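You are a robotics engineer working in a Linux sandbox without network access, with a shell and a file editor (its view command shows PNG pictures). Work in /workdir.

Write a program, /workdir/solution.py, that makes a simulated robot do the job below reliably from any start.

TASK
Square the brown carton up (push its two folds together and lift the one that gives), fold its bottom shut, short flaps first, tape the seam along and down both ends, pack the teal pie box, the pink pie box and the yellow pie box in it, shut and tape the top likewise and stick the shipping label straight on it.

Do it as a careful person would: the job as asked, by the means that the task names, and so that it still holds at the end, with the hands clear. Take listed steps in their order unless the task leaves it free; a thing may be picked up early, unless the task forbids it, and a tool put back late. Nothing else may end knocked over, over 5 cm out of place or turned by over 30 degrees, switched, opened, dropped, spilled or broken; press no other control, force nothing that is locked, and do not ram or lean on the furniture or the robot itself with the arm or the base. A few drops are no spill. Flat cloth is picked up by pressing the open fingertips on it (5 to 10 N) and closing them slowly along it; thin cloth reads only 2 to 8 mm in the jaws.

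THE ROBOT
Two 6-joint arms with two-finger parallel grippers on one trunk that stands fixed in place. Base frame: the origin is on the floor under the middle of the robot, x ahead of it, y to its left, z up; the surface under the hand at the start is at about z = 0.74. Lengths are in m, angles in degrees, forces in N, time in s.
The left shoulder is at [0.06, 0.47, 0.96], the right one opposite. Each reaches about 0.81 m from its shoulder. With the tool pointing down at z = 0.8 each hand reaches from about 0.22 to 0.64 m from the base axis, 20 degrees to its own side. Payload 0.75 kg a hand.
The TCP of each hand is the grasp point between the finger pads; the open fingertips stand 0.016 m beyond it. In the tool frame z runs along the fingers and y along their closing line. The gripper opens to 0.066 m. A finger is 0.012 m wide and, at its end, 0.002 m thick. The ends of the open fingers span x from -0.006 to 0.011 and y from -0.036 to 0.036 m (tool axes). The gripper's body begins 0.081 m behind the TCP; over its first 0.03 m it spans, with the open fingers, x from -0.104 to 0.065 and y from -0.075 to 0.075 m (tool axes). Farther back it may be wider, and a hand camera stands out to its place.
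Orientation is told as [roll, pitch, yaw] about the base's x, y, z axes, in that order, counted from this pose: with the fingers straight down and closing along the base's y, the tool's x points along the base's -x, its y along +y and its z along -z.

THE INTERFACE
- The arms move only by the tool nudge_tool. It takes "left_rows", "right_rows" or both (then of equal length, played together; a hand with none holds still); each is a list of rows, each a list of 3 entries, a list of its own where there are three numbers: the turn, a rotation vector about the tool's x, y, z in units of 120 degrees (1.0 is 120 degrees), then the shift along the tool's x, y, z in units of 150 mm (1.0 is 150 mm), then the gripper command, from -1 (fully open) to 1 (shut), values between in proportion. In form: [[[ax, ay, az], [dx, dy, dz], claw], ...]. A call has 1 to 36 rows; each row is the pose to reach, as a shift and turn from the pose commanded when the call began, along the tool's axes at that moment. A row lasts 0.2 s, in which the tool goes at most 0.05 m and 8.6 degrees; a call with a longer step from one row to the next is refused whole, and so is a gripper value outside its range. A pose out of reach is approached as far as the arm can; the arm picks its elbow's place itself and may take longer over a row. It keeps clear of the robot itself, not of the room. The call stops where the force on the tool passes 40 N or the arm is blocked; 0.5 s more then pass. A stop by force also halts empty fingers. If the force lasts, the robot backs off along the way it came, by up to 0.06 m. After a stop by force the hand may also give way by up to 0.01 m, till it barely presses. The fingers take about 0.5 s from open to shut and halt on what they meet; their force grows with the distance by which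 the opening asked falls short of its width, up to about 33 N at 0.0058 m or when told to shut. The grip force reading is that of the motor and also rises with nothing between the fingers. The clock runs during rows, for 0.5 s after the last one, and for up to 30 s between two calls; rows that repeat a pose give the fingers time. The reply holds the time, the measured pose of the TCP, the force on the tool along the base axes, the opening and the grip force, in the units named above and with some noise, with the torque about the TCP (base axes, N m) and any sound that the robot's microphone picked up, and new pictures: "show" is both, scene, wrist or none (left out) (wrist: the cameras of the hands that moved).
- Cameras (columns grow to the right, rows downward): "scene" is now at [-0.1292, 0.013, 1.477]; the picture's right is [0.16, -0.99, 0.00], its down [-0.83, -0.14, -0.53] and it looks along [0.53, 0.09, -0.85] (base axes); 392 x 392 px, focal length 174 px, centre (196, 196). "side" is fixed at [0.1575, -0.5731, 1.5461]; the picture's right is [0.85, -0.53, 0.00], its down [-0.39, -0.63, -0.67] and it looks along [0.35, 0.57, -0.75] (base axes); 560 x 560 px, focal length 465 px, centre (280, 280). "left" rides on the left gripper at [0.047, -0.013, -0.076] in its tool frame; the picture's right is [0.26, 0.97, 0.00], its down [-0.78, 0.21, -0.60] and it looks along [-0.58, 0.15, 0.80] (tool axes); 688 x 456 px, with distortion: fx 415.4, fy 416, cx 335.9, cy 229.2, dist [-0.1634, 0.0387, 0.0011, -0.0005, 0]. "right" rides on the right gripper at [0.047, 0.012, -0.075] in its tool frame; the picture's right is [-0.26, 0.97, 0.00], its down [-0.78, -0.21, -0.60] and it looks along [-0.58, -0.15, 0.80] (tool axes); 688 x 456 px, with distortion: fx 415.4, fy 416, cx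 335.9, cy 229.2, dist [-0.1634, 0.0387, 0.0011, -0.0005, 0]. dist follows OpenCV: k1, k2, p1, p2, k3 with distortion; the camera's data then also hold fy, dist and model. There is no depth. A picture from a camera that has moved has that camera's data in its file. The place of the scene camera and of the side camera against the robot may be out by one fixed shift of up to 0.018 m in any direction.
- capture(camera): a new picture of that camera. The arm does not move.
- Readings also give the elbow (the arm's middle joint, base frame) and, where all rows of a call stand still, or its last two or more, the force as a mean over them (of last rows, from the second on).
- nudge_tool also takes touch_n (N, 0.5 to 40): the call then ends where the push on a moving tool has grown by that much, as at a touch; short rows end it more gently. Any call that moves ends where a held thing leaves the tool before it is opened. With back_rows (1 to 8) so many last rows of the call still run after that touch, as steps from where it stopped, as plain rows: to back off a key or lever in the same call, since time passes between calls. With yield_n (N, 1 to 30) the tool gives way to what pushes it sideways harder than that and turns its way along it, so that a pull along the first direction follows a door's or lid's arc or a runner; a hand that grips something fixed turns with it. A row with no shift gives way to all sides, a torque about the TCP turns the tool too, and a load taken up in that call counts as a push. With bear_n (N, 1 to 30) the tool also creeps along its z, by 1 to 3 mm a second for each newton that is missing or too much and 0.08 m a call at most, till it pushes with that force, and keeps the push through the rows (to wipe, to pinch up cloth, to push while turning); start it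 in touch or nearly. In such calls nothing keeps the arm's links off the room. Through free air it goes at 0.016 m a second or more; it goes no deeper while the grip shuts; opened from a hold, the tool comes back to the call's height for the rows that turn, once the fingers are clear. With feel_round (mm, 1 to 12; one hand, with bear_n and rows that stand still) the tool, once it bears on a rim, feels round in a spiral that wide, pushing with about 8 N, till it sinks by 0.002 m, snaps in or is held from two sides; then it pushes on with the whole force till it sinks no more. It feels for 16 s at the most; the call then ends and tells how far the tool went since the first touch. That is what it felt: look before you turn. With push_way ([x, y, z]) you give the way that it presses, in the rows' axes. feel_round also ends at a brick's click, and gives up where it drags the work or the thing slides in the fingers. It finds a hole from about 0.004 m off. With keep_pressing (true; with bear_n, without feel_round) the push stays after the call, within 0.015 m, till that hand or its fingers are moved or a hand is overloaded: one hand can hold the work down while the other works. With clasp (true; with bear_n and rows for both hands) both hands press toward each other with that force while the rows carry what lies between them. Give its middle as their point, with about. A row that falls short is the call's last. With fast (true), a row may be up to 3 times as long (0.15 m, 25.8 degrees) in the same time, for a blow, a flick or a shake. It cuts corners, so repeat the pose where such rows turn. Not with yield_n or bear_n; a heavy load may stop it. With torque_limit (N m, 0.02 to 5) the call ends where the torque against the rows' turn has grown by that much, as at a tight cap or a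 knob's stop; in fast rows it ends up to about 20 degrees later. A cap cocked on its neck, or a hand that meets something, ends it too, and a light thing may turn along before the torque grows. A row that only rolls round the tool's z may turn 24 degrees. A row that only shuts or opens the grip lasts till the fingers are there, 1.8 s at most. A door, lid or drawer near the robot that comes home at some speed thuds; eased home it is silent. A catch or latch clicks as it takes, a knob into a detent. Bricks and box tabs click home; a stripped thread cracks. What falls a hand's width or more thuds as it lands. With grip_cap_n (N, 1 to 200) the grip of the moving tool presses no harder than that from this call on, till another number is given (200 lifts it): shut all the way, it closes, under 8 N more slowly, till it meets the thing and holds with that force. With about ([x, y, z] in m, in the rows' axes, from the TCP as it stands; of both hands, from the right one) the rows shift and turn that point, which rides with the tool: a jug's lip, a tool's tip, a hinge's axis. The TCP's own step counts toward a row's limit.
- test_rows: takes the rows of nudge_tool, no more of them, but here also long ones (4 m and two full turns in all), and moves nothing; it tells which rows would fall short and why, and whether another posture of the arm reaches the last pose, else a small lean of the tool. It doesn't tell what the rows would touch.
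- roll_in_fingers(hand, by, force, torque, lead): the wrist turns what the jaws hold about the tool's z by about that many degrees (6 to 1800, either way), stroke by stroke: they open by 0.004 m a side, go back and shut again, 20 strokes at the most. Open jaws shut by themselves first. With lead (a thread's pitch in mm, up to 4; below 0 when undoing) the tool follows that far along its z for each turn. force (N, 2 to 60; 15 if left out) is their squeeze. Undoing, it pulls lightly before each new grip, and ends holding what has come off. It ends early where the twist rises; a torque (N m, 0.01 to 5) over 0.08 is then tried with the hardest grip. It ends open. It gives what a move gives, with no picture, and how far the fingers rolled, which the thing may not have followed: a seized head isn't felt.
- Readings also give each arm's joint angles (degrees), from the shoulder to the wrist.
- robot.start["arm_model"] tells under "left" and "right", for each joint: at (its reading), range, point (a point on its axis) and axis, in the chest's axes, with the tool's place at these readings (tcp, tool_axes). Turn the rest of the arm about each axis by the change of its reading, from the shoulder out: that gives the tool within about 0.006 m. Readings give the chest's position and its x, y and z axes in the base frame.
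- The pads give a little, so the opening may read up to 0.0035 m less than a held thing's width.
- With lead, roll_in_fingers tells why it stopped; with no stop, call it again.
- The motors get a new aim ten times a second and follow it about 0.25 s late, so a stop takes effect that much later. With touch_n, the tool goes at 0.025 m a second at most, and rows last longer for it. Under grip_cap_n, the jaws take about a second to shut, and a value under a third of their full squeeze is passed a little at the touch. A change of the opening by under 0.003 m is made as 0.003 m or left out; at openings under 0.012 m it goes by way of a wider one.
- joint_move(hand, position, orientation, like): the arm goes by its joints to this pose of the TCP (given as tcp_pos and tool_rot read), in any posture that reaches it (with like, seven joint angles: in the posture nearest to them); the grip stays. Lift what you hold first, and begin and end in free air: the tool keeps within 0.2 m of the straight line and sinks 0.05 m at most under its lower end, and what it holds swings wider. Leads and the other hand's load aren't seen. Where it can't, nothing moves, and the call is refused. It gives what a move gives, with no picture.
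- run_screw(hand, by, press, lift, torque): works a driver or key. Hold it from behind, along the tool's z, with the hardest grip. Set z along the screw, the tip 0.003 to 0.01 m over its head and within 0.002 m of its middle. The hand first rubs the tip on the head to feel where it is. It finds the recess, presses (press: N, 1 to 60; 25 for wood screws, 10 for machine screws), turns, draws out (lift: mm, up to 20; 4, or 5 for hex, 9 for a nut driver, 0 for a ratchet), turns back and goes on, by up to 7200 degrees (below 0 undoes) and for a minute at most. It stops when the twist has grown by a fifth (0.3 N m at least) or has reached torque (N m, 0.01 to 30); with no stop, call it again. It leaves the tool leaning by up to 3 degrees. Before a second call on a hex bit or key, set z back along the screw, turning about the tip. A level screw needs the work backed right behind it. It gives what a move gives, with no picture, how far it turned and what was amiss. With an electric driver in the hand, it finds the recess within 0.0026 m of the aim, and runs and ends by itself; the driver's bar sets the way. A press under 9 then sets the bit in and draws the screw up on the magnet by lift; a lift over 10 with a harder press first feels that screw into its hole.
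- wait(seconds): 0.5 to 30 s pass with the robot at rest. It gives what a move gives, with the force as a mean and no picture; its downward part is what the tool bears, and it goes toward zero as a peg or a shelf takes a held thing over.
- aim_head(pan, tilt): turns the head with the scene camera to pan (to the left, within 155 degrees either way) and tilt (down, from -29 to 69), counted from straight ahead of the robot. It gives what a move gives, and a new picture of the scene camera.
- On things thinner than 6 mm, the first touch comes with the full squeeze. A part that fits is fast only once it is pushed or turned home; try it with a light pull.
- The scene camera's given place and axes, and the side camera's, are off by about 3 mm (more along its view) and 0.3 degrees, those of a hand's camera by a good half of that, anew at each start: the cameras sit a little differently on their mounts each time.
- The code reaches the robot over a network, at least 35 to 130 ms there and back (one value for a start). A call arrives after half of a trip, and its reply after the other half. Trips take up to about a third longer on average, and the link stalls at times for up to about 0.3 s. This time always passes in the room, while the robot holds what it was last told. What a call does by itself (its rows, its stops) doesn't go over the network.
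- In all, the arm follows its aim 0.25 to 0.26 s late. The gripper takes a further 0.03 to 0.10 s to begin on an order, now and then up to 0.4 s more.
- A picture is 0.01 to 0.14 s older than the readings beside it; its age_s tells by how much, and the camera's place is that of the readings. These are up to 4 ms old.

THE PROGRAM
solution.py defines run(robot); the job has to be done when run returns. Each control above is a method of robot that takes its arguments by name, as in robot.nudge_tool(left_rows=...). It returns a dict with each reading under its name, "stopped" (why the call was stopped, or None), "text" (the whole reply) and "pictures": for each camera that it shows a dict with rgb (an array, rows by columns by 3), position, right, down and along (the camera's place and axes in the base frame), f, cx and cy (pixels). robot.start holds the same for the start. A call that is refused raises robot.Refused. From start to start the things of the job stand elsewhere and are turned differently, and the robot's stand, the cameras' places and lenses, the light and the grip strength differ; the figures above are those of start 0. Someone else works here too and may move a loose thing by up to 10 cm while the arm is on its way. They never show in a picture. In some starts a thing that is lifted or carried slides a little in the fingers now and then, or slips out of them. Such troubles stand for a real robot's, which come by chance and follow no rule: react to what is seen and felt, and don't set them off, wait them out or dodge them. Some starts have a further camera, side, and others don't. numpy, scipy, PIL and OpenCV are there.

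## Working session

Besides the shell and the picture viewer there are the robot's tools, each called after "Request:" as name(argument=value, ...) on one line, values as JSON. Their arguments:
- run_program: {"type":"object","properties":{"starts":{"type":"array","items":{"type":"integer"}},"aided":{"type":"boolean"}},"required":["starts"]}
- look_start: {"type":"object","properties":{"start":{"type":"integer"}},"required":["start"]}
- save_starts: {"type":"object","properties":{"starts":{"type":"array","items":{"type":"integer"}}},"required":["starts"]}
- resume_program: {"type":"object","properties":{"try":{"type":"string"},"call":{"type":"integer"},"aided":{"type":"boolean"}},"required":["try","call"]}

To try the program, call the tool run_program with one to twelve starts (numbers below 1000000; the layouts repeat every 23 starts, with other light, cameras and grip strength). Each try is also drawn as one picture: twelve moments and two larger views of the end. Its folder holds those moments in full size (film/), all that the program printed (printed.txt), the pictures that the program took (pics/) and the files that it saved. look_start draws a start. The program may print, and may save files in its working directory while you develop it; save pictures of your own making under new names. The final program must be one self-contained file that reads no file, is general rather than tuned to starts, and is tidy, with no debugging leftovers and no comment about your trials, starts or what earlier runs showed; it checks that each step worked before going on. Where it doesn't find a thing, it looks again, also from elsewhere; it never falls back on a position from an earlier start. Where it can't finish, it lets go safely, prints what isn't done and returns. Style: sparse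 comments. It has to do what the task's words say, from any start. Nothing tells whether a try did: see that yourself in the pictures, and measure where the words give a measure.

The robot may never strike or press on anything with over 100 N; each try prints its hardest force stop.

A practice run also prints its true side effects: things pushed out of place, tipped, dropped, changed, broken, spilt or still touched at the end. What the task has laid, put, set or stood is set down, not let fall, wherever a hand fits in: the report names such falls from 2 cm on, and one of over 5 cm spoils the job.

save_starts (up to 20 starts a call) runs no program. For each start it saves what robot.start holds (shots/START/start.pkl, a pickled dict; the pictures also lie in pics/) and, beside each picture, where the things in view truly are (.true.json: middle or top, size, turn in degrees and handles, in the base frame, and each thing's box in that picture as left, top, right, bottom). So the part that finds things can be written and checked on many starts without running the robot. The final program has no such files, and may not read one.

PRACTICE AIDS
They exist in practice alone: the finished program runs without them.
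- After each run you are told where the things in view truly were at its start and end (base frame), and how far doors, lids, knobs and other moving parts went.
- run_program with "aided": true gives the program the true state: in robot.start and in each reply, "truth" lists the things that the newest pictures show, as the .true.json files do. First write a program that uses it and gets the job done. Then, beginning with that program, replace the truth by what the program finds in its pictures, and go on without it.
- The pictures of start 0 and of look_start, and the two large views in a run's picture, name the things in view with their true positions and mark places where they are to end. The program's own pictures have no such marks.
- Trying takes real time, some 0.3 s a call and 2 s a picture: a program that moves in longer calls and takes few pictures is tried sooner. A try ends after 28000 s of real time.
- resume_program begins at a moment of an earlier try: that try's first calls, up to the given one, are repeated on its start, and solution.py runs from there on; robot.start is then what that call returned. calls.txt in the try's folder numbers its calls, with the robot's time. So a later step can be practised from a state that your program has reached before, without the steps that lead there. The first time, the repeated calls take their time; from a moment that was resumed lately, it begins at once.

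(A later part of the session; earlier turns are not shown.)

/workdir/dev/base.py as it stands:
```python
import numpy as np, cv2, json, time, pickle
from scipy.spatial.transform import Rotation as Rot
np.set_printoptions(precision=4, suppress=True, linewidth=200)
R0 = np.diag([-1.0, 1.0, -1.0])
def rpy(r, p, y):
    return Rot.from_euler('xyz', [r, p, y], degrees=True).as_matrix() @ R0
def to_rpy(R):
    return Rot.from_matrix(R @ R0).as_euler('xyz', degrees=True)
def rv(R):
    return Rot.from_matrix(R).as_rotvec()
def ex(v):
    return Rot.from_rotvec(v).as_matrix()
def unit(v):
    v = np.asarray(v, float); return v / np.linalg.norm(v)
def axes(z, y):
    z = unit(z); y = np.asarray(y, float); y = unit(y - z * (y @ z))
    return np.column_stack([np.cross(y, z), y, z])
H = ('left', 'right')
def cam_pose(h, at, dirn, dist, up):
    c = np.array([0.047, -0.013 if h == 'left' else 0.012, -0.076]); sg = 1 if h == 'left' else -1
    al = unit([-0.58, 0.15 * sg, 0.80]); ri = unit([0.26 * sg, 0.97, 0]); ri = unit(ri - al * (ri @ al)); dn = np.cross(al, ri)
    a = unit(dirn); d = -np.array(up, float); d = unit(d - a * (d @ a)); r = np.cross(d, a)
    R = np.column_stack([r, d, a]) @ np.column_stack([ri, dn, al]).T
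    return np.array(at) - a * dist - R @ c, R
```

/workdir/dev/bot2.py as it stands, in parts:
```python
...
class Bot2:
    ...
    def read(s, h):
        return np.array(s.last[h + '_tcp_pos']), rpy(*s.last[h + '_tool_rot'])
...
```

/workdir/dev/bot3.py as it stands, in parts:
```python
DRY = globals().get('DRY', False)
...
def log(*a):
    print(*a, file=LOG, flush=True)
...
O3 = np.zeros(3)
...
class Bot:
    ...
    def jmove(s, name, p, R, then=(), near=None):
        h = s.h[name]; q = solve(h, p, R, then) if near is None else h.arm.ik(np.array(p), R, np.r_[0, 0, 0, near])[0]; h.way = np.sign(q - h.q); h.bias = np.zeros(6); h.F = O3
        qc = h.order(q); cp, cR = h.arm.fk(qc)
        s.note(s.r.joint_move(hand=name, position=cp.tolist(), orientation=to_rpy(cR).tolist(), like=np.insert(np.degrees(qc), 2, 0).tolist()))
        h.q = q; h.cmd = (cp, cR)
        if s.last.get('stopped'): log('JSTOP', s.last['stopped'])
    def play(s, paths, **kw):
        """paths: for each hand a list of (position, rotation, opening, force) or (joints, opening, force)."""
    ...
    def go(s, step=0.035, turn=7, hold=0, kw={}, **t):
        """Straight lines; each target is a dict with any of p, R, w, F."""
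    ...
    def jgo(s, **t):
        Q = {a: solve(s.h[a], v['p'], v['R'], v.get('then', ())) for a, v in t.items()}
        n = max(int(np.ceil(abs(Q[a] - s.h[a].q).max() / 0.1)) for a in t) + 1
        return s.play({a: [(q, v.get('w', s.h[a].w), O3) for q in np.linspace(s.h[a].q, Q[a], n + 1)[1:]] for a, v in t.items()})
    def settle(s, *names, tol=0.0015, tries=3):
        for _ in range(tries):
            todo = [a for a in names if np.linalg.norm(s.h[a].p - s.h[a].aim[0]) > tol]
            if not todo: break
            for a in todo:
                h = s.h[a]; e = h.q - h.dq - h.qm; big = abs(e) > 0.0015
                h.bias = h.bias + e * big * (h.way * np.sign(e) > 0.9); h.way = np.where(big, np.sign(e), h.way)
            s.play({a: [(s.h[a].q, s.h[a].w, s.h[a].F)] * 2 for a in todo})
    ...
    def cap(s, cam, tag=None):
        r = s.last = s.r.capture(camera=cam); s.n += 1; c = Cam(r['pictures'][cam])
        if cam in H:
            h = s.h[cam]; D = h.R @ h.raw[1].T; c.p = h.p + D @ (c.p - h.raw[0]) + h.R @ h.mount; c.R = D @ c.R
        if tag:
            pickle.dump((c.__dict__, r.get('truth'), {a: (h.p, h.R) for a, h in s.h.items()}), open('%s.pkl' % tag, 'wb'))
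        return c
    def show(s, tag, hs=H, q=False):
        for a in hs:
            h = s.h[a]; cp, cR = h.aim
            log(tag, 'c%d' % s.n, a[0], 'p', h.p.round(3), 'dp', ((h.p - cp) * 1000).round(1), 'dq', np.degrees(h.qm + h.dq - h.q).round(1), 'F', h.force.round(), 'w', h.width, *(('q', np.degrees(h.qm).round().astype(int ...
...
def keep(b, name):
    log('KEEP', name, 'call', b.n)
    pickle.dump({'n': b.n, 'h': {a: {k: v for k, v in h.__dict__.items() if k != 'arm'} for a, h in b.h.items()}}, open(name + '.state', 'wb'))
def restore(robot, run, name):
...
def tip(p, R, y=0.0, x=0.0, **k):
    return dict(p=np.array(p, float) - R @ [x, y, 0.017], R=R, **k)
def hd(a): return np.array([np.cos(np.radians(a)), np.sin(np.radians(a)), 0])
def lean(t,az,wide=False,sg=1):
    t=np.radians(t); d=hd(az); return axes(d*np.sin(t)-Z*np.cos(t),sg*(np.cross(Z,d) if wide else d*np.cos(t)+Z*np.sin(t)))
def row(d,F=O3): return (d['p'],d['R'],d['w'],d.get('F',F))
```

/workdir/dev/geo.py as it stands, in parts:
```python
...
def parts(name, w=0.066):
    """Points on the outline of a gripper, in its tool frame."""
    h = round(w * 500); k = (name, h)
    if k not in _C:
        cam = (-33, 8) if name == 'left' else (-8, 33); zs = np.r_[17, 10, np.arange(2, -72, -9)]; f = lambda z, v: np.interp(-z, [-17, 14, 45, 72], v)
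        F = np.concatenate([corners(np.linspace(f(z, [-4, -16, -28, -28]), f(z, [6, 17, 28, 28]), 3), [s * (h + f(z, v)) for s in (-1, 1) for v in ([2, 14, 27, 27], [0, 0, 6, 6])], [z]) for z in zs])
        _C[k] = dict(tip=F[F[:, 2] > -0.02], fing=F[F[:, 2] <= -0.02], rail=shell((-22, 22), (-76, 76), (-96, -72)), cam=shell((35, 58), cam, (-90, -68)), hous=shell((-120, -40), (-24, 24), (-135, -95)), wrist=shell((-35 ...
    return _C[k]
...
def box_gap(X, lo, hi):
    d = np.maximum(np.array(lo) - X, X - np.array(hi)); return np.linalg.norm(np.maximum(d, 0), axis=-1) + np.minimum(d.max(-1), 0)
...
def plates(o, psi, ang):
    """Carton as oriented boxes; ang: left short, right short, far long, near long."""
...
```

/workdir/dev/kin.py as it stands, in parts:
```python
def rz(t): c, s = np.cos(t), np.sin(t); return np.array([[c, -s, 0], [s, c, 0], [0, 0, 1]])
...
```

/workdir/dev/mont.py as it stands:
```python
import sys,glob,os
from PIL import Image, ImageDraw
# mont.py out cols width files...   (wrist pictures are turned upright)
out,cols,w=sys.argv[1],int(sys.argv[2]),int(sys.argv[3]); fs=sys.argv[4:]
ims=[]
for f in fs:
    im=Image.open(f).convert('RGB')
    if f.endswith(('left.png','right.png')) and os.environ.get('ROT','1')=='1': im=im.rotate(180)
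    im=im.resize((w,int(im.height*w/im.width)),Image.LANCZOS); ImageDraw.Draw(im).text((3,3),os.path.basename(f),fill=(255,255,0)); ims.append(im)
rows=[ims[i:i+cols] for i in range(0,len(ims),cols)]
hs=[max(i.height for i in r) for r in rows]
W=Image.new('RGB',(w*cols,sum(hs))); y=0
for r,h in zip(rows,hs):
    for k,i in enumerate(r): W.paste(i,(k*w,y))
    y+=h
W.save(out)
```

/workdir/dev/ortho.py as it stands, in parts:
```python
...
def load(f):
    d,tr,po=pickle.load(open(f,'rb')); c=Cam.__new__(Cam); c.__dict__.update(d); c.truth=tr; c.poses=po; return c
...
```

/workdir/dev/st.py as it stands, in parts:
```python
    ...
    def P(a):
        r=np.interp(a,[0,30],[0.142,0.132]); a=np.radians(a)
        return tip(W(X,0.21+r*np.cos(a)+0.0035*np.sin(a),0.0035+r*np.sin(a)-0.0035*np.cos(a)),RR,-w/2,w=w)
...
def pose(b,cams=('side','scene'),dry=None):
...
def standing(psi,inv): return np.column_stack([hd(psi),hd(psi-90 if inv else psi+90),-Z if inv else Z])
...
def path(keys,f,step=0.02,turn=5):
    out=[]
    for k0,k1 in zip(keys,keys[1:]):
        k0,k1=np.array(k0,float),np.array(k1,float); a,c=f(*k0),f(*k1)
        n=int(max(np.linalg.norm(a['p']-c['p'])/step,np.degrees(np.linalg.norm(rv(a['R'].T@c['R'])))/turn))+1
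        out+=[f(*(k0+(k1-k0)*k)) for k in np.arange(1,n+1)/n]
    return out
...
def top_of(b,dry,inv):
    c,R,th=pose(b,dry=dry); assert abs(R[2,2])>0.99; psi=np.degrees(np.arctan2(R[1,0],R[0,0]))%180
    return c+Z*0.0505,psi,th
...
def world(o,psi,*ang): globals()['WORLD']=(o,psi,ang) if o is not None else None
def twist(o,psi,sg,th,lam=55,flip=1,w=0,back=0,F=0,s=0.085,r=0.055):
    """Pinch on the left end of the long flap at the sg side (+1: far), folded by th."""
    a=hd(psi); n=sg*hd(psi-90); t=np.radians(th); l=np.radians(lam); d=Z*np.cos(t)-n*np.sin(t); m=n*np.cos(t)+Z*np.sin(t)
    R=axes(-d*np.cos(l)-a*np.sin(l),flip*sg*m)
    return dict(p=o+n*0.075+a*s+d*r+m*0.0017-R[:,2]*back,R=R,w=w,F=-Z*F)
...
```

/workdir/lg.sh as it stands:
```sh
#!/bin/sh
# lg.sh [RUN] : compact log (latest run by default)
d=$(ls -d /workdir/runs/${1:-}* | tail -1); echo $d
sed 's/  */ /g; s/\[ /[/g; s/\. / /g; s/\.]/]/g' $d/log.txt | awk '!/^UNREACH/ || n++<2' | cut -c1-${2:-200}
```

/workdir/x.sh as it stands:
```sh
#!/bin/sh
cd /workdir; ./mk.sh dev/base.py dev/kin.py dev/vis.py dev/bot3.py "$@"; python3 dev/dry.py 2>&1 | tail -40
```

View /workdir/start0/pics/000_side.png

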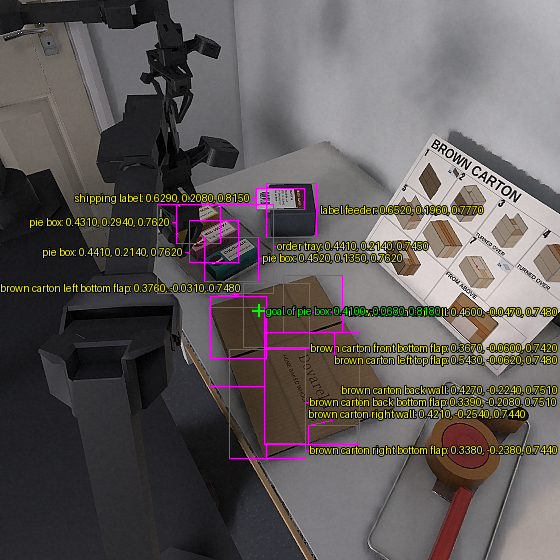

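```bash
cd /workdir; cat dev/geo.py; cat > /tmp/p.py <<'E'
exec(''.join(open('/workdir/dev/%s.py'%f).read() for f in('base','kin','geo')))
Z=np.array([0,0,1.]); o=np.array([0,0,0.8428]); P=parts('left',0.058)
def R_(lam,tilt): return ex([0,np.radians(-tilt),0])@axes([0,-np.sin(np.radians(lam)),-np.cos(np.radians(lam))],[1,0,0])
def clear(tip,R):
    out={}
    for k,X in P.items():
        W=tip+(X-[0,0,0.017])@R.T; out[k]=min(box_gap((W-c)@A,lo,hi).min() for c,A,lo,hi in pl.values())
    return out
for sp in (-45,-55,-70):
  pl=plates(o,0,(0,0,sp,0))
  for s,tilt,z in ((0,0,0.767),(0.047,18,0.777)):
   for y in (-0.006,-0.016):
    best=max((min(clear(np.array([s,y,z]),R_(l,tilt)).values()),l) for l in range(0,30,1))
    print(sp,s,tilt,z,y,np.round(best,4),{k:round(v*1e3) for k,v in clear(np.array([s,y,z]),R_(best[1],tilt)).items()})
E
python3 /tmp/p.py; python3 - <<'E'
import json
for t in json.load(open('/workdir/shots/22/pics/000_scene.true.json')) if False else []: pass
import glob
f=glob.glob('/workdir/shots/22/pics/*scene*.true.json')[0]; d=json.load(open(f))
for t in (d if isinstance(d,list) else d['things']):
    if 'carton' not in t['name']: print(t)
E
```

```text
def corners(x, y, z): return np.array([[a, b, c] for a in x for b in y for c in z]) / 1000
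def shell(x, y, z, d=9):
    g = [np.linspace(*v, max(2, int(abs(v[1] - v[0]) / d) + 1)) for v in (x, y, z)]; P = corners(*g) * 1000
    return P[sum((P[:, i] == v[0]) | (P[:, i] == v[1]) for i, v in enumerate((x, y, z))) > 0] / 1000
_C = {}
def parts(name, w=0.066):
    """Points on the outline of a gripper, in its tool frame."""
    h = round(w * 500); k = (name, h)
    if k not in _C:
        cam = (-33, 8) if name == 'left' else (-8, 33); zs = np.r_[17, 10, np.arange(2, -72, -9)]; f = lambda z, v: np.interp(-z, [-17, 14, 45, 72], v)
        F = np.concatenate([corners(np.linspace(f(z, [-4, -16, -28, -28]), f(z, [6, 17, 28, 28]), 3), [s * (h + f(z, v)) for s in (-1, 1) for v in ([2, 14, 27, 27], [0, 0, 6, 6])], [z]) for z in zs])
        _C[k] = dict(tip=F[F[:, 2] > -0.02], fing=F[F[:, 2] <= -0.02], rail=shell((-22, 22), (-76, 76), (-96, -72)), cam=shell((35, 58), cam, (-90, -68)), hous=shell((-120, -40), (-24, 24), (-135, -95)), wrist=shell((-35, 35), (-35, 35), (-230, -96), 14))
    return _C[k]
def hull(name, w=0.066): return np.concatenate(list(parts(name, w).values()))
def box_gap(X, lo, hi):
    d = np.maximum(np.array(lo) - X, X - np.array(hi)); return np.linalg.norm(np.maximum(d, 0), axis=-1) + np.minimum(d.max(-1), 0)
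ENV = dict(body=([-1, -1, 0], [0.18, 1, 0.84]), table=([0.2, -1, 0], [1, 1, 0.738]), pies=([0.25, 0.075, 0], [0.6, 0.4, 0.78]), feeder=([0.5, 0.04, 0], [0.78, 0.3, 0.815]), gun=([0.33, -0.6, 0], [0.68, -0.39, 0.8]), leaf=([0.72, -0.45, 0], [1, 0.05, 1.0]))
def limb(arm, name, q, w=0.066):
    p, R, el, wr = arm.fk(q, True); return p + hull(name, w) @ R.T, np.linspace(el, wr, 12)
def gaps(arm, name, q, w=0.066):
    G, F = limb(arm, name, q, w)
    return {k: min(box_gap(G, *v).min(), box_gap(F, *v).min() - 0.03) for k, v in ENV.items()}
from scipy.spatial import cKDTree
def apart(A, B):
    d = lambda U, V: cKDTree(U).query(V)[0].min()
    return min(d(A[0], B[0]) - 0.004, d(A[0], B[1]) - 0.035, d(A[1], B[0]) - 0.035, d(A[1], B[1]) - 0.07)
def plates(o, psi, ang):
    """Carton as oriented boxes; ang: left short, right short, far long, near long."""
    a = np.array([np.cos(np.radians(psi)), np.sin(np.radians(psi)), 0]); Z = np.array([0, 0, 1.]); bb = np.cross(a, Z); out = {}
    for k, n, t, half, wid, dz in (('L', a, ang[0], 0.105, 0.072, -0.004), ('R', -a, ang[1], 0.105, 0.072, -0.004), ('F', bb, ang[2], 0.075, 0.105, 0), ('N', -bb, ang[3], 0.075, 0.105, 0)):
        h = o + n * half + Z * dz; u = np.cross(Z, n); out['wall' + k] = (h, np.column_stack([u, Z, n]), [-wid, -0.2, 0], [wid, 0, 0.0034])
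        if t is not None:
            t = np.radians(t); out['flap' + k] = (h, np.column_stack([u, Z * np.cos(t) - n * np.sin(t), n * np.cos(t) + Z * np.sin(t)]), [-wid, 0, 0], [wid, 0.076, 0.0034])
    return out
-45 0 0 0.767 -0.006 [0.0096 7.    ] {'tip': 56, 'fing': 43, 'rail': 29, 'cam': 10, 'hous': 10, 'wrist': 27}
-45 0 0 0.767 -0.016 [ 0.0136 11.    ] {'tip': 49, 'fing': 44, 'rail': 29, 'cam': 14, 'hous': 14, 'wrist': 26}
-45 0.047 18 0.777 -0.006 [0.0087 8.    ] {'tip': 26, 'fing': 23, 'rail': 12, 'cam': 9, 'hous': 10, 'wrist': 23}
-45 0.047 18 0.777 -0.016 [ 0.0112 12.    ] {'tip': 25, 'fing': 22, 'rail': 11, 'cam': 12, 'hous': 14, 'wrist': 21}
-55 0 0 0.767 -0.006 [0.0139 5.    ] {'tip': 55, 'fing': 46, 'rail': 29, 'cam': 14, 'hous': 14, 'wrist': 32}
-55 0 0 0.767 -0.016 [0.0171 8.    ] {'tip': 47, 'fing': 40, 'rail': 29, 'cam': 19, 'hous': 17, 'wrist': 34}
-55 0.047 18 0.777 -0.006 [0.0121 6.    ] {'tip': 26, 'fing': 23, 'rail': 12, 'cam': 12, 'hous': 14, 'wrist': 29}
-55 0.047 18 0.777 -0.016 [0.012 8.   ] {'tip': 26, 'fing': 23, 'rail': 12, 'cam': 19, 'hous': 14, 'wrist': 33}
-70 0 0 0.767 -0.006 [0.0193 2.    ] {'tip': 53, 'fing': 43, 'rail': 29, 'cam': 19, 'hous': 22, 'wrist': 41}
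-70 0 0 0.767 -0.016 [0.0239 5.    ] {'tip': 45, 'fing': 37, 'rail': 29, 'cam': 24, 'hous': 26, 'wrist': 42}
-70 0.047 18 0.777 -0.006 [0.0132 0.    ] {'tip': 27, 'fing': 24, 'rail': 13, 'cam': 23, 'hous': 14, 'wrist': 46}
-70 0.047 18 0.777 -0.016 [0.013 2.   ] {'tip': 26, 'fing': 24, 'rail': 13, 'cam': 29, 'hous': 15, 'wrist': 42}
{'name': 'pie box', 'centre': [0.43, 0.125, 0.762], 'size': [0.118, 0.048, 0.036], 'yaw': 0.0, 'tilt': 0, 'foot_top_z': [0.744, 0.78], 'box': [169, 217, 182, 241]}
{'name': 'pie box', 'centre': [0.43, 0.205, 0.762], 'size': [0.118, 0.048, 0.036], 'yaw': 0.0, 'tilt': 0, 'foot_top_z': [0.744, 0.78], 'box': [152, 217, 167, 240]}
{'name': 'pie box', 'centre': [0.43, 0.285, 0.762], 'size': [0.118, 0.048, 0.036], 'yaw': 0.0, 'tilt': 0, 'foot_top_z': [0.744, 0.78], 'box': [135, 216, 152, 240]}
{'name': 'shipping label', 'centre': [0.62, 0.16, 0.815], 'size': [0.076, 0.114, 0.0], 'yaw': -90.0, 'tilt': 0, 'foot_top_z': [0.814, 0.816], 'box': [164, 188, 181, 202]}
{'name': 'order tray', 'centre': [0.43, 0.205, 0.745], 'size': [0.24, 0.2, 0.011], 'yaw': -90.0, 'tilt': 0, 'foot_top_z': [0.74, 0.751], 'box': [131, 214, 185, 249]}
{'name': 'label feeder', 'centre': [0.646, 0.16, 0.777], 'size': [0.12, 0.118, 0.075], 'yaw': -90.0, 'tilt': 0, 'foot_top_z': [0.74, 0.815], 'box': [162, 185, 185, 207]}
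```

```bash
cd /workdir; cat >> dev/st.py <<'E'
def pie_tool(c,az,lam=7,tilt=0,deep=0.015,w=0.066,up=0,along=0):
    """c: pie centre; az: its long axis, toward the camera; tilt turns it about that axis."""
    A=ex(hd(az)*np.radians(tilt)); R=A@lean(lam,az+180,True,1)
    if R[:,0]@hd(az)<0: R=R@rz(np.pi)
    return tip(np.array(c)+A@(Z*(0.018-deep)+hd(az)*along)+Z*up,R,w=w)
def pies(b,cams=('scene',)):
    if DRY: return [(np.array([0.43,y,0.762]),0) for y in (0.125,0.205,0.285)]
    out=[]
    for c in cams:
        b.cap(c); out=[(np.array(t['centre']),t['yaw'],t['tilt']) for t in b.last['truth'] if t['name']=='pie box']; log('   pies',[(p.round(3).tolist(),y,t) for p,y,t in out])
    return [o[:2] for o in out]
E
cat > dev/e41.py <<'E'
def run(robot):
    b=restore(robot,54,'P'); o,psi,th=top_of(b,(np.array([0.39,-0.1135,0.7923]),standing(68,False),88),False); world(o,psi,0,0,None,0)
    PP=pies(b,('scene','side'))
    g=lambda x,y,psi,th,**k: twist(np.array([x,y,0.8428]),psi,1,th,0,-1,s=0,r=0.056,**k)
    b.go(left=dict(by=[0,0.1,0.05]),right=dict(by=Z*0.08)); d=g(*o[:2],psi,0,w=0.04,back=0.07); b.jmove('right',d['p'],d['R'],then=path([(*o[:2],psi,0),(0.365,-0.035,0,0),(0.365,-0.035,0,-95)],g))
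    b.go(right=d); b.go(right=g(*o[:2],psi,0,w=0.04)); b.go(right=dict(w=0),hold=2); b.show('hold',['right'],q=True); world(None,0)
    b.play({'right':[row(d) for d in path([(*o[:2],psi,0),(0.365,-0.035,0,0)],g)]}); b.settle('right')
    o,psi,th=top_of(b,(np.array([0.365,-0.035,0.7923]),standing(0,False),88),False); psi=(psi+90)%180-90
    f=lambda **k: twist(o,psi,-1,0,20,1,s=0,r=0.056,**k)
    d=f(w=0.04,back=0.07); b.jmove('left',d['p'],d['R']); b.go(left=d); b.go(left=f(w=0.04)); b.go(left=dict(w=0),hold=2); b.show('both',q=True); t0=0
    for top in (-30,-60,-95,-55):
        b.play({'right':[row(g(0.365,-0.035,0,t)) for t in np.linspace(t0,top,8)],'left':[(b.L.q,0,-Z*2)]}); b.show(str(top)); pose(b,('side',)); t0=top
    b.go(right=dict(F=-Z*3)); b.go(left=dict(w=0.03,F=O3),hold=1); b.go(left=dict(by=Z*0.07)); keep(b,'splay')
    o,psi,th=top_of(b,(np.array([0.365,-0.035,0.7923]),standing(0,False),88),False); psi=(psi+90)%180-90; world(o,psi,0,0,-55,0)
    for (c,yaw),(s,tilt,z) in zip(PP,((0.050,-18,0.7735),(-0.050,18,0.7735),(0,0,0.7625))):
        az=(yaw-10)%180+10; d=pie_tool(c,az,along=-0.003,up=0.07); b.jgo(left=d); b.go(left=pie_tool(c,az,along=-0.003,up=0.025)); b.settle('left'); b.go(left=pie_tool(c,az,along=-0.003),step=0.012); b.settle('left')
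        b.go(left=dict(w=0),hold=5,kw=dict(grip_cap_n=6)); b.show('grip',['left'],q=True); log(b.L.grip); b.L.load=1
        b.go(left=dict(by=Z*0.04),step=0.012); b.go(left=dict(by=Z*0.15)); b.show('up',['left']); pies(b)
        e=np.r_[(o+hd(psi)*s+hd(psi-90)*0.006)[:2],z]; P=lambda up,w=0: pie_tool(e,psi+90,tilt=tilt,along=-0.003,up=up,w=w)
        b.jgo(left=P(0.185)); b.settle('left'); b.go(left=P(0.02),step=0.02); b.settle('left'); b.show('in',['left'],q=True); pies(b,('side',)); b.go(left=P(0),step=0.007,hold=1); b.L.load=0; b.show('down',['left']); pies(b,('side',))
        b.go(left=dict(w=0.056),hold=2); b.go(left=dict(by=Z*0.17),step=0.025); pies(b,('left',)); pose(b,('side',))
    keep(b,'packed')
E
./x.sh dev/st.py dev/e41.py
```

```text
UNREACH left [0.3889 0.0417 0.9646] [  0. -20. 180.] -0.3052187869725165
UNREACH left [ 0.3211 -0.0419  0.9774] [-18.  -7. -88.] -0.4650752542091863
UNREACH left [ 0.365  -0.0419  0.9674] [  0.  -7. -90.] -0.163634581275105
run c300 d=f(w=0.04,back=0.07); b.jmove | llim 88 lstraight -0
run c301 d=f(w=0.04,back=0.07); b.jmove | arms -1
run c302 d=f(w=0.04,back=0.07); b.jmove | arms -1
run c303 b.play({'right':[row(g(0.365,- | arms -1
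run c305 b.play({'right':[row(g(0.365,- | rgun -3
run c306 b.play({'right':[row(g(0.365,- | rgun -3
run c309 b.go(right=dict(F=-Z*3)); b.go | lstraight 248
run c310 az=(yaw-10)%180+10; d=pie_tool | lstraight 278 l:fing/flapN -2 l:rail/flapN 6
run c311 az=(yaw-10)%180+10; d=pie_tool | l:rail/flapN 6
run c312 az=(yaw-10)%180+10; d=pie_tool | lpies -16 l:rail/flapN 6
run c313 b.go(left=dict(w=0),hold=5,kw= | lpies -16 l:rail/flapN 6
run c314 b.go(left=dict(by=Z*0.04),step | lpies -6 l:rail/flapN 6
run c315 b.go(left=dict(by=Z*0.04),step | l:rail/flapN 6
run c316 b.jgo(left=P(0.185)); b.settle | lstraight 214
run c317 b.jgo(left=P(0.185)); b.settle | arms 15
run c318 b.jgo(left=P(0.185)); b.settle | arms 3
run c319 b.go(left=dict(w=0.056),hold=2 | arms 3
run c320 b.go(left=dict(w=0.056),hold=2 | arms 17
run c321 az=(yaw-10)%180+10; d=pie_tool | l:fing/flapN 5
run c323 az=(yaw-10)%180+10; d=pie_tool | lpies -16
run c324 b.go(left=dict(w=0),hold=5,kw= | lpies -16
run c325 b.go(left=dict(by=Z*0.04),step | lpies -6
run c327 b.jgo(left=P(0.185)); b.settle | lstraight -0
run c328 b.jgo(left=P(0.185)); b.settle | lstraight 238 arms 15
run c329 b.jgo(left=P(0.185)); b.settle | arms 3
run c330 b.go(left=dict(w=0.056),hold=2 | arms 3
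run c331 b.go(left=dict(w=0.056),hold=2 | lstraight -0 arms 17
run c332 az=(yaw-10)%180+10; d=pie_tool | lstraight 94
run c334 az=(yaw-10)%180+10; d=pie_tool | lpies -16
run c335 b.go(left=dict(w=0),hold=5,kw= | lpies -16
run c336 b.go(left=dict(by=Z*0.04),step | lpies -6
run c338 b.jgo(left=P(0.185)); b.settle | lstraight -0
run c339 b.jgo(left=P(0.185)); b.settle | lstraight 267 arms 15
run c340 b.jgo(left=P(0.185)); b.settle | arms 4
run c341 b.go(left=dict(w=0.056),hold=2 | arms 4
run c342 b.go(left=dict(w=0.056),hold=2 | lstraight -0 arms 17
```

```bash
cd /workdir; python3 - <<'E'
import json,glob,numpy as np
for s in range(23):
    T={}
    for f in glob.glob('/workdir/shots/%d/pics/*.true.json'%s):
        d=json.load(open(f))
        for t in (d if isinstance(d,list) else d['things']): T[(t['name'],tuple(t.get('centre',())))]=t
    tr=[t for (n,_),t in T.items() if n=='order tray'][0]; P=sorted([t for (n,_),t in T.items() if n=='pie box'],key=lambda t:t['centre'][1]); g=lambda k:([t for (n,_),t in T.items() if n==k] or [dict(centre=[0,0],yaw=0)])[0]
    a=np.radians(tr['yaw']); R=np.array([[np.cos(a),-np.sin(a)],[np.sin(a),np.cos(a)]]); C=np.array(tr['centre'][:2])+np.array([[x,y] for x in(-.12,.12) for y in(-.1,.1)])@R.T; k=C[np.argmin(C[:,1])]
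    print(s,'tray',tr['centre'][:2],tr['yaw'],'low',k.round(3),'pie0',P[0]['centre'][:2],[p['yaw'] for p in P],'lab',g('shipping label')['centre'][:2],g('shipping label')['yaw'],'C',g('brown carton')['centre'][:2],g('brown carton')['yaw'],'gun',g('red tape gun')['centre'][:2],g('red tape gun')['yaw'])
E
```

```text
0 tray [0.441, 0.214] -83.0 low [0.356 0.083] pie0 [0.452, 0.135] [7.0, 7.0, 7.0] lab [0.629, 0.208] -119.0 C [0.454, -0.076] -101.0 gun [0, 0] 0
1 tray [0.425, 0.198] -106.0 low [0.488 0.055] pie0 [0.403, 0.121] [-16.0, -16.0, -16.0] lab [0.663, 0.133] -123.0 C [0.462, -0.149] -88.0 gun [0, 0] 0
2 tray [0.452, 0.223] -2.0 low [0.568 0.119] pie0 [0.532, 0.221] [88.0, 88.0, 88.0] lab [0.67, 0.11] -90.0 C [0.515, -0.115] -90.0 gun [0, 0] 0
3 tray [0.426, 0.206] -102.0 low [0.499 0.068] pie0 [0.41, 0.128] [-12.0, -12.0, -12.0] lab [0.652, 0.129] -71.0 C [0.476, -0.087] -95.0 gun [0, 0] 0
4 tray [0.447, 0.185] 85.0 low [0.536 0.057] pie0 [0.441, 0.106] [175.0, 175.0, 175.0] lab [0.625, 0.059] -72.0 C [0.461, -0.075] -87.0 gun [0, 0] 0
5 tray [0.436, 0.277] -89.0 low [0.338 0.155] pie0 [0.438, 0.197] [1.0, 1.0, 1.0] lab [0.654, 0.136] -79.0 C [0.471, -0.101] -105.0 gun [0, 0] 0Traceback (most recent call last):
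  File "<stdin>", line 7, in <module>
IndexError: list index out of range
```

```bash
cd /workdir; cat > dev/truths.py <<'E'
import json,glob,numpy as np
def truths(s):
    T={}
    for f in glob.glob('/workdir/shots/%d/pics/*.true.json'%s):
        d=json.load(open(f))
        for t in (d if isinstance(d,list) else d['things']): T[(t['name'],tuple(t.get('centre',())))]=t
    out={}
    for (n,_),t in T.items(): out.setdefault(n,[]).append(t)
    return out
E
python3 - <<'E'
exec(open('/workdir/dev/truths.py').read())
for s in range(6,23):
    T=truths(s); g=lambda k:T.get(k,[dict(centre=[0,0],yaw=0)])[0]; tr=g('order tray'); P=sorted(T.get('pie box',[]),key=lambda t:t['centre'][1])
    a=np.radians(tr['yaw']); R=np.array([[np.cos(a),-np.sin(a)],[np.sin(a),np.cos(a)]]); C=np.array(tr['centre'][:2])+np.array([[x,y] for x in(-.12,.12) for y in(-.1,.1)])@R.T; k=C[np.argmin(C[:,1])]
    print(s,'tray',tr['centre'][:2],tr['yaw'],'low',k.round(3),'pie0',P and P[0]['centre'][:2],len(P),'lab',g('shipping label')['centre'][:2],g('shipping label')['yaw'],'C',g('brown carton')['centre'][:2],g('brown carton')['yaw'],'gun',g('red tape gun')['centre'][:2],g('red tape gun')['yaw'])
E
python3 dev/mont.py /tmp/m.png 6 250 $(for i in $(seq 0 22); do ls shots/$i/pics/*scene.png; done)
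```

```text
6 tray [0, 0] 0 low [-0.12 -0.1 ] pie0 [0.538, 0.211] 3 lab [0.663, 0.181] -102.0 C [0.451, -0.12] -81.0 gun [0, 0] 0
7 tray [0.412, 0.213] -94.0 low [0.503 0.086] pie0 [0.406, 0.134] 3 lab [0.645, 0.194] -70.0 C [0.441, -0.059] -82.0 gun [0, 0] 0
8 tray [0.395, 0.227] -111.0 low [0.445 0.079] pie0 [0.367, 0.152] 3 lab [0.597, 0.147] -99.0 C [0.363, -0.083] -91.0 gun [0, 0] 0
9 tray [0.451, 0.194] -92.0 low [0.547 0.071] pie0 [0.448, 0.114] 3 lab [0.67, 0.162] -119.0 C [0.429, -0.1] -103.0 gun [0, 0] 0
10 tray [0.4, 0.222] -116.0 low [0.437 0.07 ] pie0 [0.364, 0.15] 3 lab [0.609, 0.12] -102.0 C [0.374, -0.115] -76.0 gun [0, 0] 0
11 tray [0.414, 0.197] -108.0 low [0.472 0.052] pie0 [0.389, 0.121] 3 lab [0.611, 0.119] -92.0 C [0.403, -0.126] -64.0 gun [0, 0] 0
12 tray [0.459, 0.151] 3.0 low [0.344 0.045] pie0 [0.38, 0.147] 3 lab [0.651, 0.117] -73.0 C [0.476, -0.132] -100.0 gun [0, 0] 0
13 tray [0.465, 0.203] -93.0 low [0.559 0.078] pie0 [0.461, 0.123] 3 lab [0.66, 0.127] -89.0 C [0.451, -0.072] -96.0 gun [0, 0] 0
14 tray [0.408, 0.204] 13.0 low [0.314 0.08 ] pie0 [0.33, 0.186] 3 lab [0.625, 0.117] -68.0 C [0.42, -0.09] -118.0 gun [0, 0] 0
15 tray [0.375, 0.213] 3.0 low [0.26  0.107] pie0 [0.295, 0.209] 3 lab [0.557, 0.175] -90.0 C [0.394, -0.13] -44.0 gun [0, 0] 0
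16 tray [0.392, 0.172] 169.0 low [0.491 0.051] pie0 [0.471, 0.158] 3 lab [0.607, 0.113] -108.0 C [0.477, -0.13] -89.0 gun [0, 0] 0
17 tray [0.432, 0.248] -7.0 low [0.539 0.134] pie0 [0.512, 0.239] 3 lab [0.615, 0.063] -91.0 C [0.454, -0.095] -94.0 gun [0, 0] 0
18 tray [0.418, 0.199] -76.0 low [0.35  0.058] pie0 [0.437, 0.122] 3 lab [0.661, 0.119] -85.0 C [0.473, -0.077] -68.0 gun [0, 0] 0
19 tray [0.451, 0.179] -93.0 low [0.545 0.054] pie0 [0.447, 0.099] 3 lab [0.658, 0.121] -77.0 C [0.498, -0.134] -120.0 gun [0, 0] 0
20 tray [0.43, 0.205] -90.0 low [0.33  0.085] pie0 [0.43, 0.125] 3 lab [0.62, 0.16] -90.0 C [0.488, -0.084] -112.0 gun [0, 0] 0
21 tray [0.43, 0.205] -90.0 low [0.33  0.085] pie0 [0.43, 0.125] 3 lab [0.62, 0.16] -90.0 C [0.465, -0.065] -90.0 gun [0, 0] 0
22 tray [0.43, 0.205] -90.0 low [0.33  0.085] pie0 [0.43, 0.125] 3 lab [0.62, 0.16] -90.0 C [0.465, -0.065] -90.0 gun [0, 0] 0
```

View /tmp/m.png

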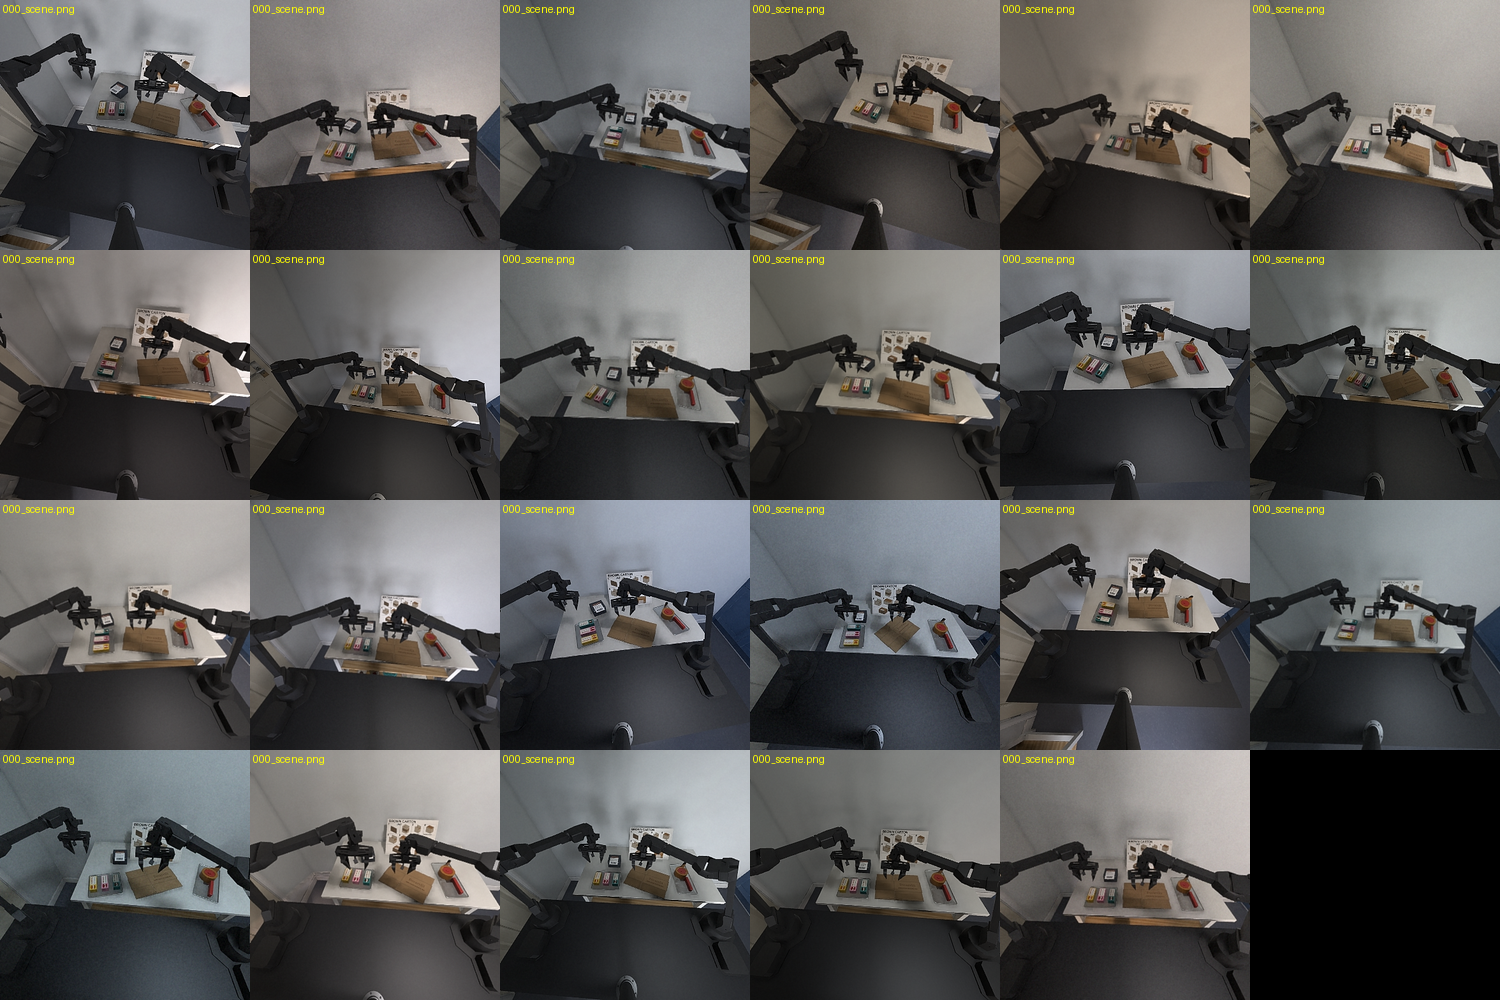

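```bash
cd /workdir; cat > dev/e41.py <<'E'
def run(robot):
    b=restore(robot,54,'P'); o,psi,th=top_of(b,(np.array([0.39,-0.1135,0.7923]),standing(68,False),88),False); world(o,psi,0,0,None,0)
    PP=pies(b,('scene','side')); X,Y=0.345,-0.045
    g=lambda x,y,psi,th,**k: twist(np.array([x,y,0.8428]),psi,1,th,0,-1,s=-0.078,r=0.054,**k)
    b.go(left=dict(by=[0,0.1,0.05]),right=dict(by=Z*0.08)); d=g(*o[:2],psi,0,w=0.04,back=0.07); b.jmove('right',d['p'],d['R'],then=path([(*o[:2],psi,0),(X,Y,0,0),(X,Y,0,-95)],g))
    b.go(right=d); b.go(right=g(*o[:2],psi,0,w=0.04)); b.go(right=dict(w=0),hold=2); b.show('hold',['right'],q=True); world(None,0)
    b.play({'right':[row(d) for d in path([(*o[:2],psi,0),(X+.01,-.1,0,0),(X,Y,0,0)],g)]}); b.settle('right')
    o,psi,th=top_of(b,(np.array([X,Y,0.7923]),standing(0,False),88),False); psi=(psi+90)%180-90
    f=lambda **k: twist(o,psi,-1,0,-15,-1,s=0.035,r=0.056,**k)
    d=f(w=0.04,back=0.06); b.jmove('left',d['p'],d['R']); b.go(left=d); b.go(left=f(w=0.04)); b.go(left=dict(w=0),hold=2); b.show('both',q=True); t0=0
    for top in (-30,-60,-97,-52):
        b.play({'right':[row(g(X,Y,0,t)) for t in np.linspace(t0,top,8)],'left':[(b.L.q,0,-Z*2)]}); b.show(str(top)); pose(b,('side',)); t0=top
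    b.go(right=dict(F=-Z*2)); b.go(left=dict(w=0.03,F=O3),hold=1); b.go(left=dict(by=Z*0.06)); keep(b,'splay')
    for (c,yaw),(s,tilt,z) in zip(PP,((0.050,-18,0.7735),(-0.050,18,0.7735),(0,0,0.7625))):
        world(None,0); b.go(right=g(X,Y-0.065,0,-52,F=1),step=0.015)
        az=(yaw-10)%180+10; d=pie_tool(c,az,along=-0.003,up=0.07); b.jgo(left=dict(d,p=d['p']+Z*0.1)); b.go(left=d); b.go(left=pie_tool(c,az,along=-0.003,up=0.025)); b.settle('left'); b.go(left=pie_tool(c,az,along=-0.003),step=0.012); b.settle('left')
        b.go(left=dict(w=0),hold=5,kw=dict(grip_cap_n=6)); b.show('grip',['left'],q=True); log(b.L.grip); b.L.load=1
        b.go(left=dict(by=Z*0.04),step=0.012); b.go(left=dict(by=Z*0.13)); b.show('up',['left']); pies(b)
        b.go(right=g(X,Y,0,-52,F=1),step=0.015); b.settle('right')
        o,psi,th=top_of(b,(np.array([X,Y,0.7923]),standing(0,False),88),False); psi=(psi+90)%180-90; world(o,psi,0,0,-52,0)
        P=lambda s,y,z,tilt,w=0: pie_tool(np.r_[(o+hd(psi)*s+hd(psi+90)*y)[:2],z],psi+90,tilt=tilt,along=-0.003,w=w)
        b.jgo(left=P(0,0.1,0.948,0)); b.play({'left':[row(d) for d in path([(0,0.1,0.948,0),(0,0.005,0.948,0),(0,-0.006,0.93,0),(s,-0.006,0.86,tilt)],P)]}); b.settle('left'); b.go(left=P(s,-0.006,z+0.02,tilt),step=0.02); b.settle('left'); b.show('in',['left'],q=True); pies(b,('side',)); b.go(left=P(s,-0.006,z,tilt),step=0.007,hold=1); b.L.load=0; b.show('down',['left']); pies(b,('side',))
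        b.go(left=dict(w=0.057),hold=2); b.play({'left':[row(d) for d in path([(s,-0.006,z,tilt,0.057),(s,-0.006,0.86,tilt,0.057),(0,0,0.93,0,0.057)],P)]}); pies(b,('left',)); pose(b,('side',)); b.go(left=P(0,0.1,0.948,0,0.066))
    keep(b,'packed')
E
./x.sh dev/st.py dev/e41.py | cut -c1-120
```

```text
run c314 az=(yaw-10)%180+10; d=pie_tool | lpies -16
run c315 b.go(left=dict(w=0),hold=5,kw= | lpies -16
run c316 b.go(left=dict(by=Z*0.04),step | lpies -6
run c320 b.jgo(left=P(0,0.1,0.948,0));  | lstraight 176
run c330 az=(yaw-10)%180+10; d=pie_tool | lpies -16
run c331 b.go(left=dict(w=0),hold=5,kw= | lpies -16
run c332 b.go(left=dict(by=Z*0.04),step | lpies -6
run c336 b.jgo(left=P(0,0.1,0.948,0));  | lstraight 176
run c346 az=(yaw-10)%180+10; d=pie_tool | lpies -16
run c347 b.go(left=dict(w=0),hold=5,kw= | lpies -16
run c348 b.go(left=dict(by=Z*0.04),step | lpies -6
run c352 b.jgo(left=P(0,0.1,0.948,0));  | lstraight 176
```

Request:
resume_program(try="054_start22", call=293, aided=true)

```text
start 22: the program ran to its end; ended at 497 s after 129 calls; force stops 0; side effects: order carton front top is still touched; picture: runs/055_start22/film.png
truly, at the start (base frame, m): brown carton middle [0.465, -0.065, 0.742], turned -90.0 degrees; pie box middle [0.43, 0.125, 0.762], turned 0.0 degrees; brown carton inside top [0.42, -0.065, 0.818], turned -90.0 degrees; pie box middle [0.43, 0.205, 0.762], turned 0.0 degrees; pie box middle [0.43, 0.285, 0.762], turned 0.0 degrees; shipping label middle [0.62, 0.16, 0.815], turned -90.0 degrees; order tray middle [0.43, 0.205, 0.745], turned -90.0 degrees; brown carton left bottom flap middle [0.38, -0.035, 0.748], turned to 0.0 degrees (shut 90.0, open 0.0); brown carton front bottom flap middle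 [0.376, -0.065, 0.742], turned to 0.0 degrees (shut 90.0, open 0.0); brown carton back bottom flap middle [0.376, -0.215, 0.751], turned to 0.0 degrees (shut 90.0, open 0.0); brown carton left wall middle [0.465, -0.035, 0.748], turned to 2.0 degrees (shut 90.0, open 0.0); brown carton right bottom flap middle [0.38, -0.245, 0.744], turned to -0.0 degrees (shut 90.0, open 0.0); brown carton back wall middle [0.465, -0.215, 0.751], turned to 178.0 degrees (shut 90.0, open 0.0); brown carton right wall middle [0.465, -0.245, 0.744], turned to 2.0 degrees (shut 90.0, open 0.0); label feeder middle [0.646, 0.16, 0.777], turned -90.0 degrees; brown carton left top flap middle [0.55, -0.035, 0.748], turned to 0.0 degrees (shut 90.0, open 0.0)
truly, at the end (base frame, m): brown carton middle [0.347, -0.117, 0.792], turned 179.0 degrees; pie box middle [0.409, -0.049, 0.765], turned -90.0 degrees; brown carton inside top [0.348, -0.041, 0.748], turned 179.0 degrees; pie box middle [0.278, -0.044, 0.765], turned -87.0 degrees; pie box middle [0.346, -0.046, 0.762], turned -91.0 degrees; shipping label middle [0.62, 0.16, 0.815], turned -90.0 degrees; brown carton front top flap middle [0.346, -0.149, 0.865], turned to -54.4 degrees (shut 90.0, open 0.0); brown carton back top flap middle [0.342, 0.035, 0.882], turned to 1.3 degrees (shut 90.0, open 0.0); brown carton right top flap middle [0.238, -0.04, 0.877], turned to -0.0 degrees (shut 90.0, open 0.0); brown carton right wall middle [0.238, -0.039, 0.793], turned to 87.4 degrees (shut 90.0, open 0.0); brown carton left top flap middle [0.45, -0.042, 0.877], turned to 1.4 degrees (shut 90.0, open 0.0); brown carton back wall middle [0.342, 0.036, 0.793], turned to 92.6 degrees (shut 90.0, open 0.0); brown carton front bottom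 flap middle [0.347, -0.079, 0.742], turned to 89.9 degrees (shut 90.0, open 0.0); brown carton right bottom flap middle [0.276, -0.038, 0.746], turned to 89.7 degrees (shut 90.0, open 0.0); brown carton left wall middle [0.451, -0.042, 0.793], turned to 87.4 degrees (shut 90.0, open 0.0); brown carton back bottom flap middle [0.342, -0.002, 0.742], turned to 89.9 degrees (shut 90.0, open 0.0)
truly, parts that move: brown carton left bottom flap turns from 90 (shut) to 0 (open) degrees: 0 at the start, 0 to 90 on the way, 89.7 at the end; brown carton front bottom flap turns from 90 (shut) to 0 (open) degrees: 0 at the start, 0 to 90.3 on the way, 89.9 at the end; brown carton back bottom flap turns from 90 (shut) to 0 (open) degrees: 0 at the start, 0 to 90.3 on the way, 89.9 at the end; brown carton left wall turns from 90 (shut) to 0 (open) degrees: 2 at the start, 2 to 87.4 on the way, 87.4 at the end; brown carton right bottom flap turns from 90 (shut) to 0 (open) degrees: -0 at the start, -0 to 90 on the way, 89.7 at the end; brown carton back wall turns from 90 (shut) to 0 (open) degrees: 178 at the start, 92.6 to 178 on the way, 92.6 at the end; brown carton right wall turns from 90 (shut) to 0 (open) degrees: 2 at the start, 2 to 87.4 on the way, 87.4 at the end; brown carton left top flap turns from 90 (shut) to 0 (open) degrees: 0 at the start, 0 to 1.5 on the way, 1.4 at the end
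```

```bash
cd /workdir; ./lg.sh 55 190 | cut -c1-190
```

```text
ls: cannot access '/workdir/runs/55*': No such file or directory
sed: can't read /log.txt: No such file or directory
```

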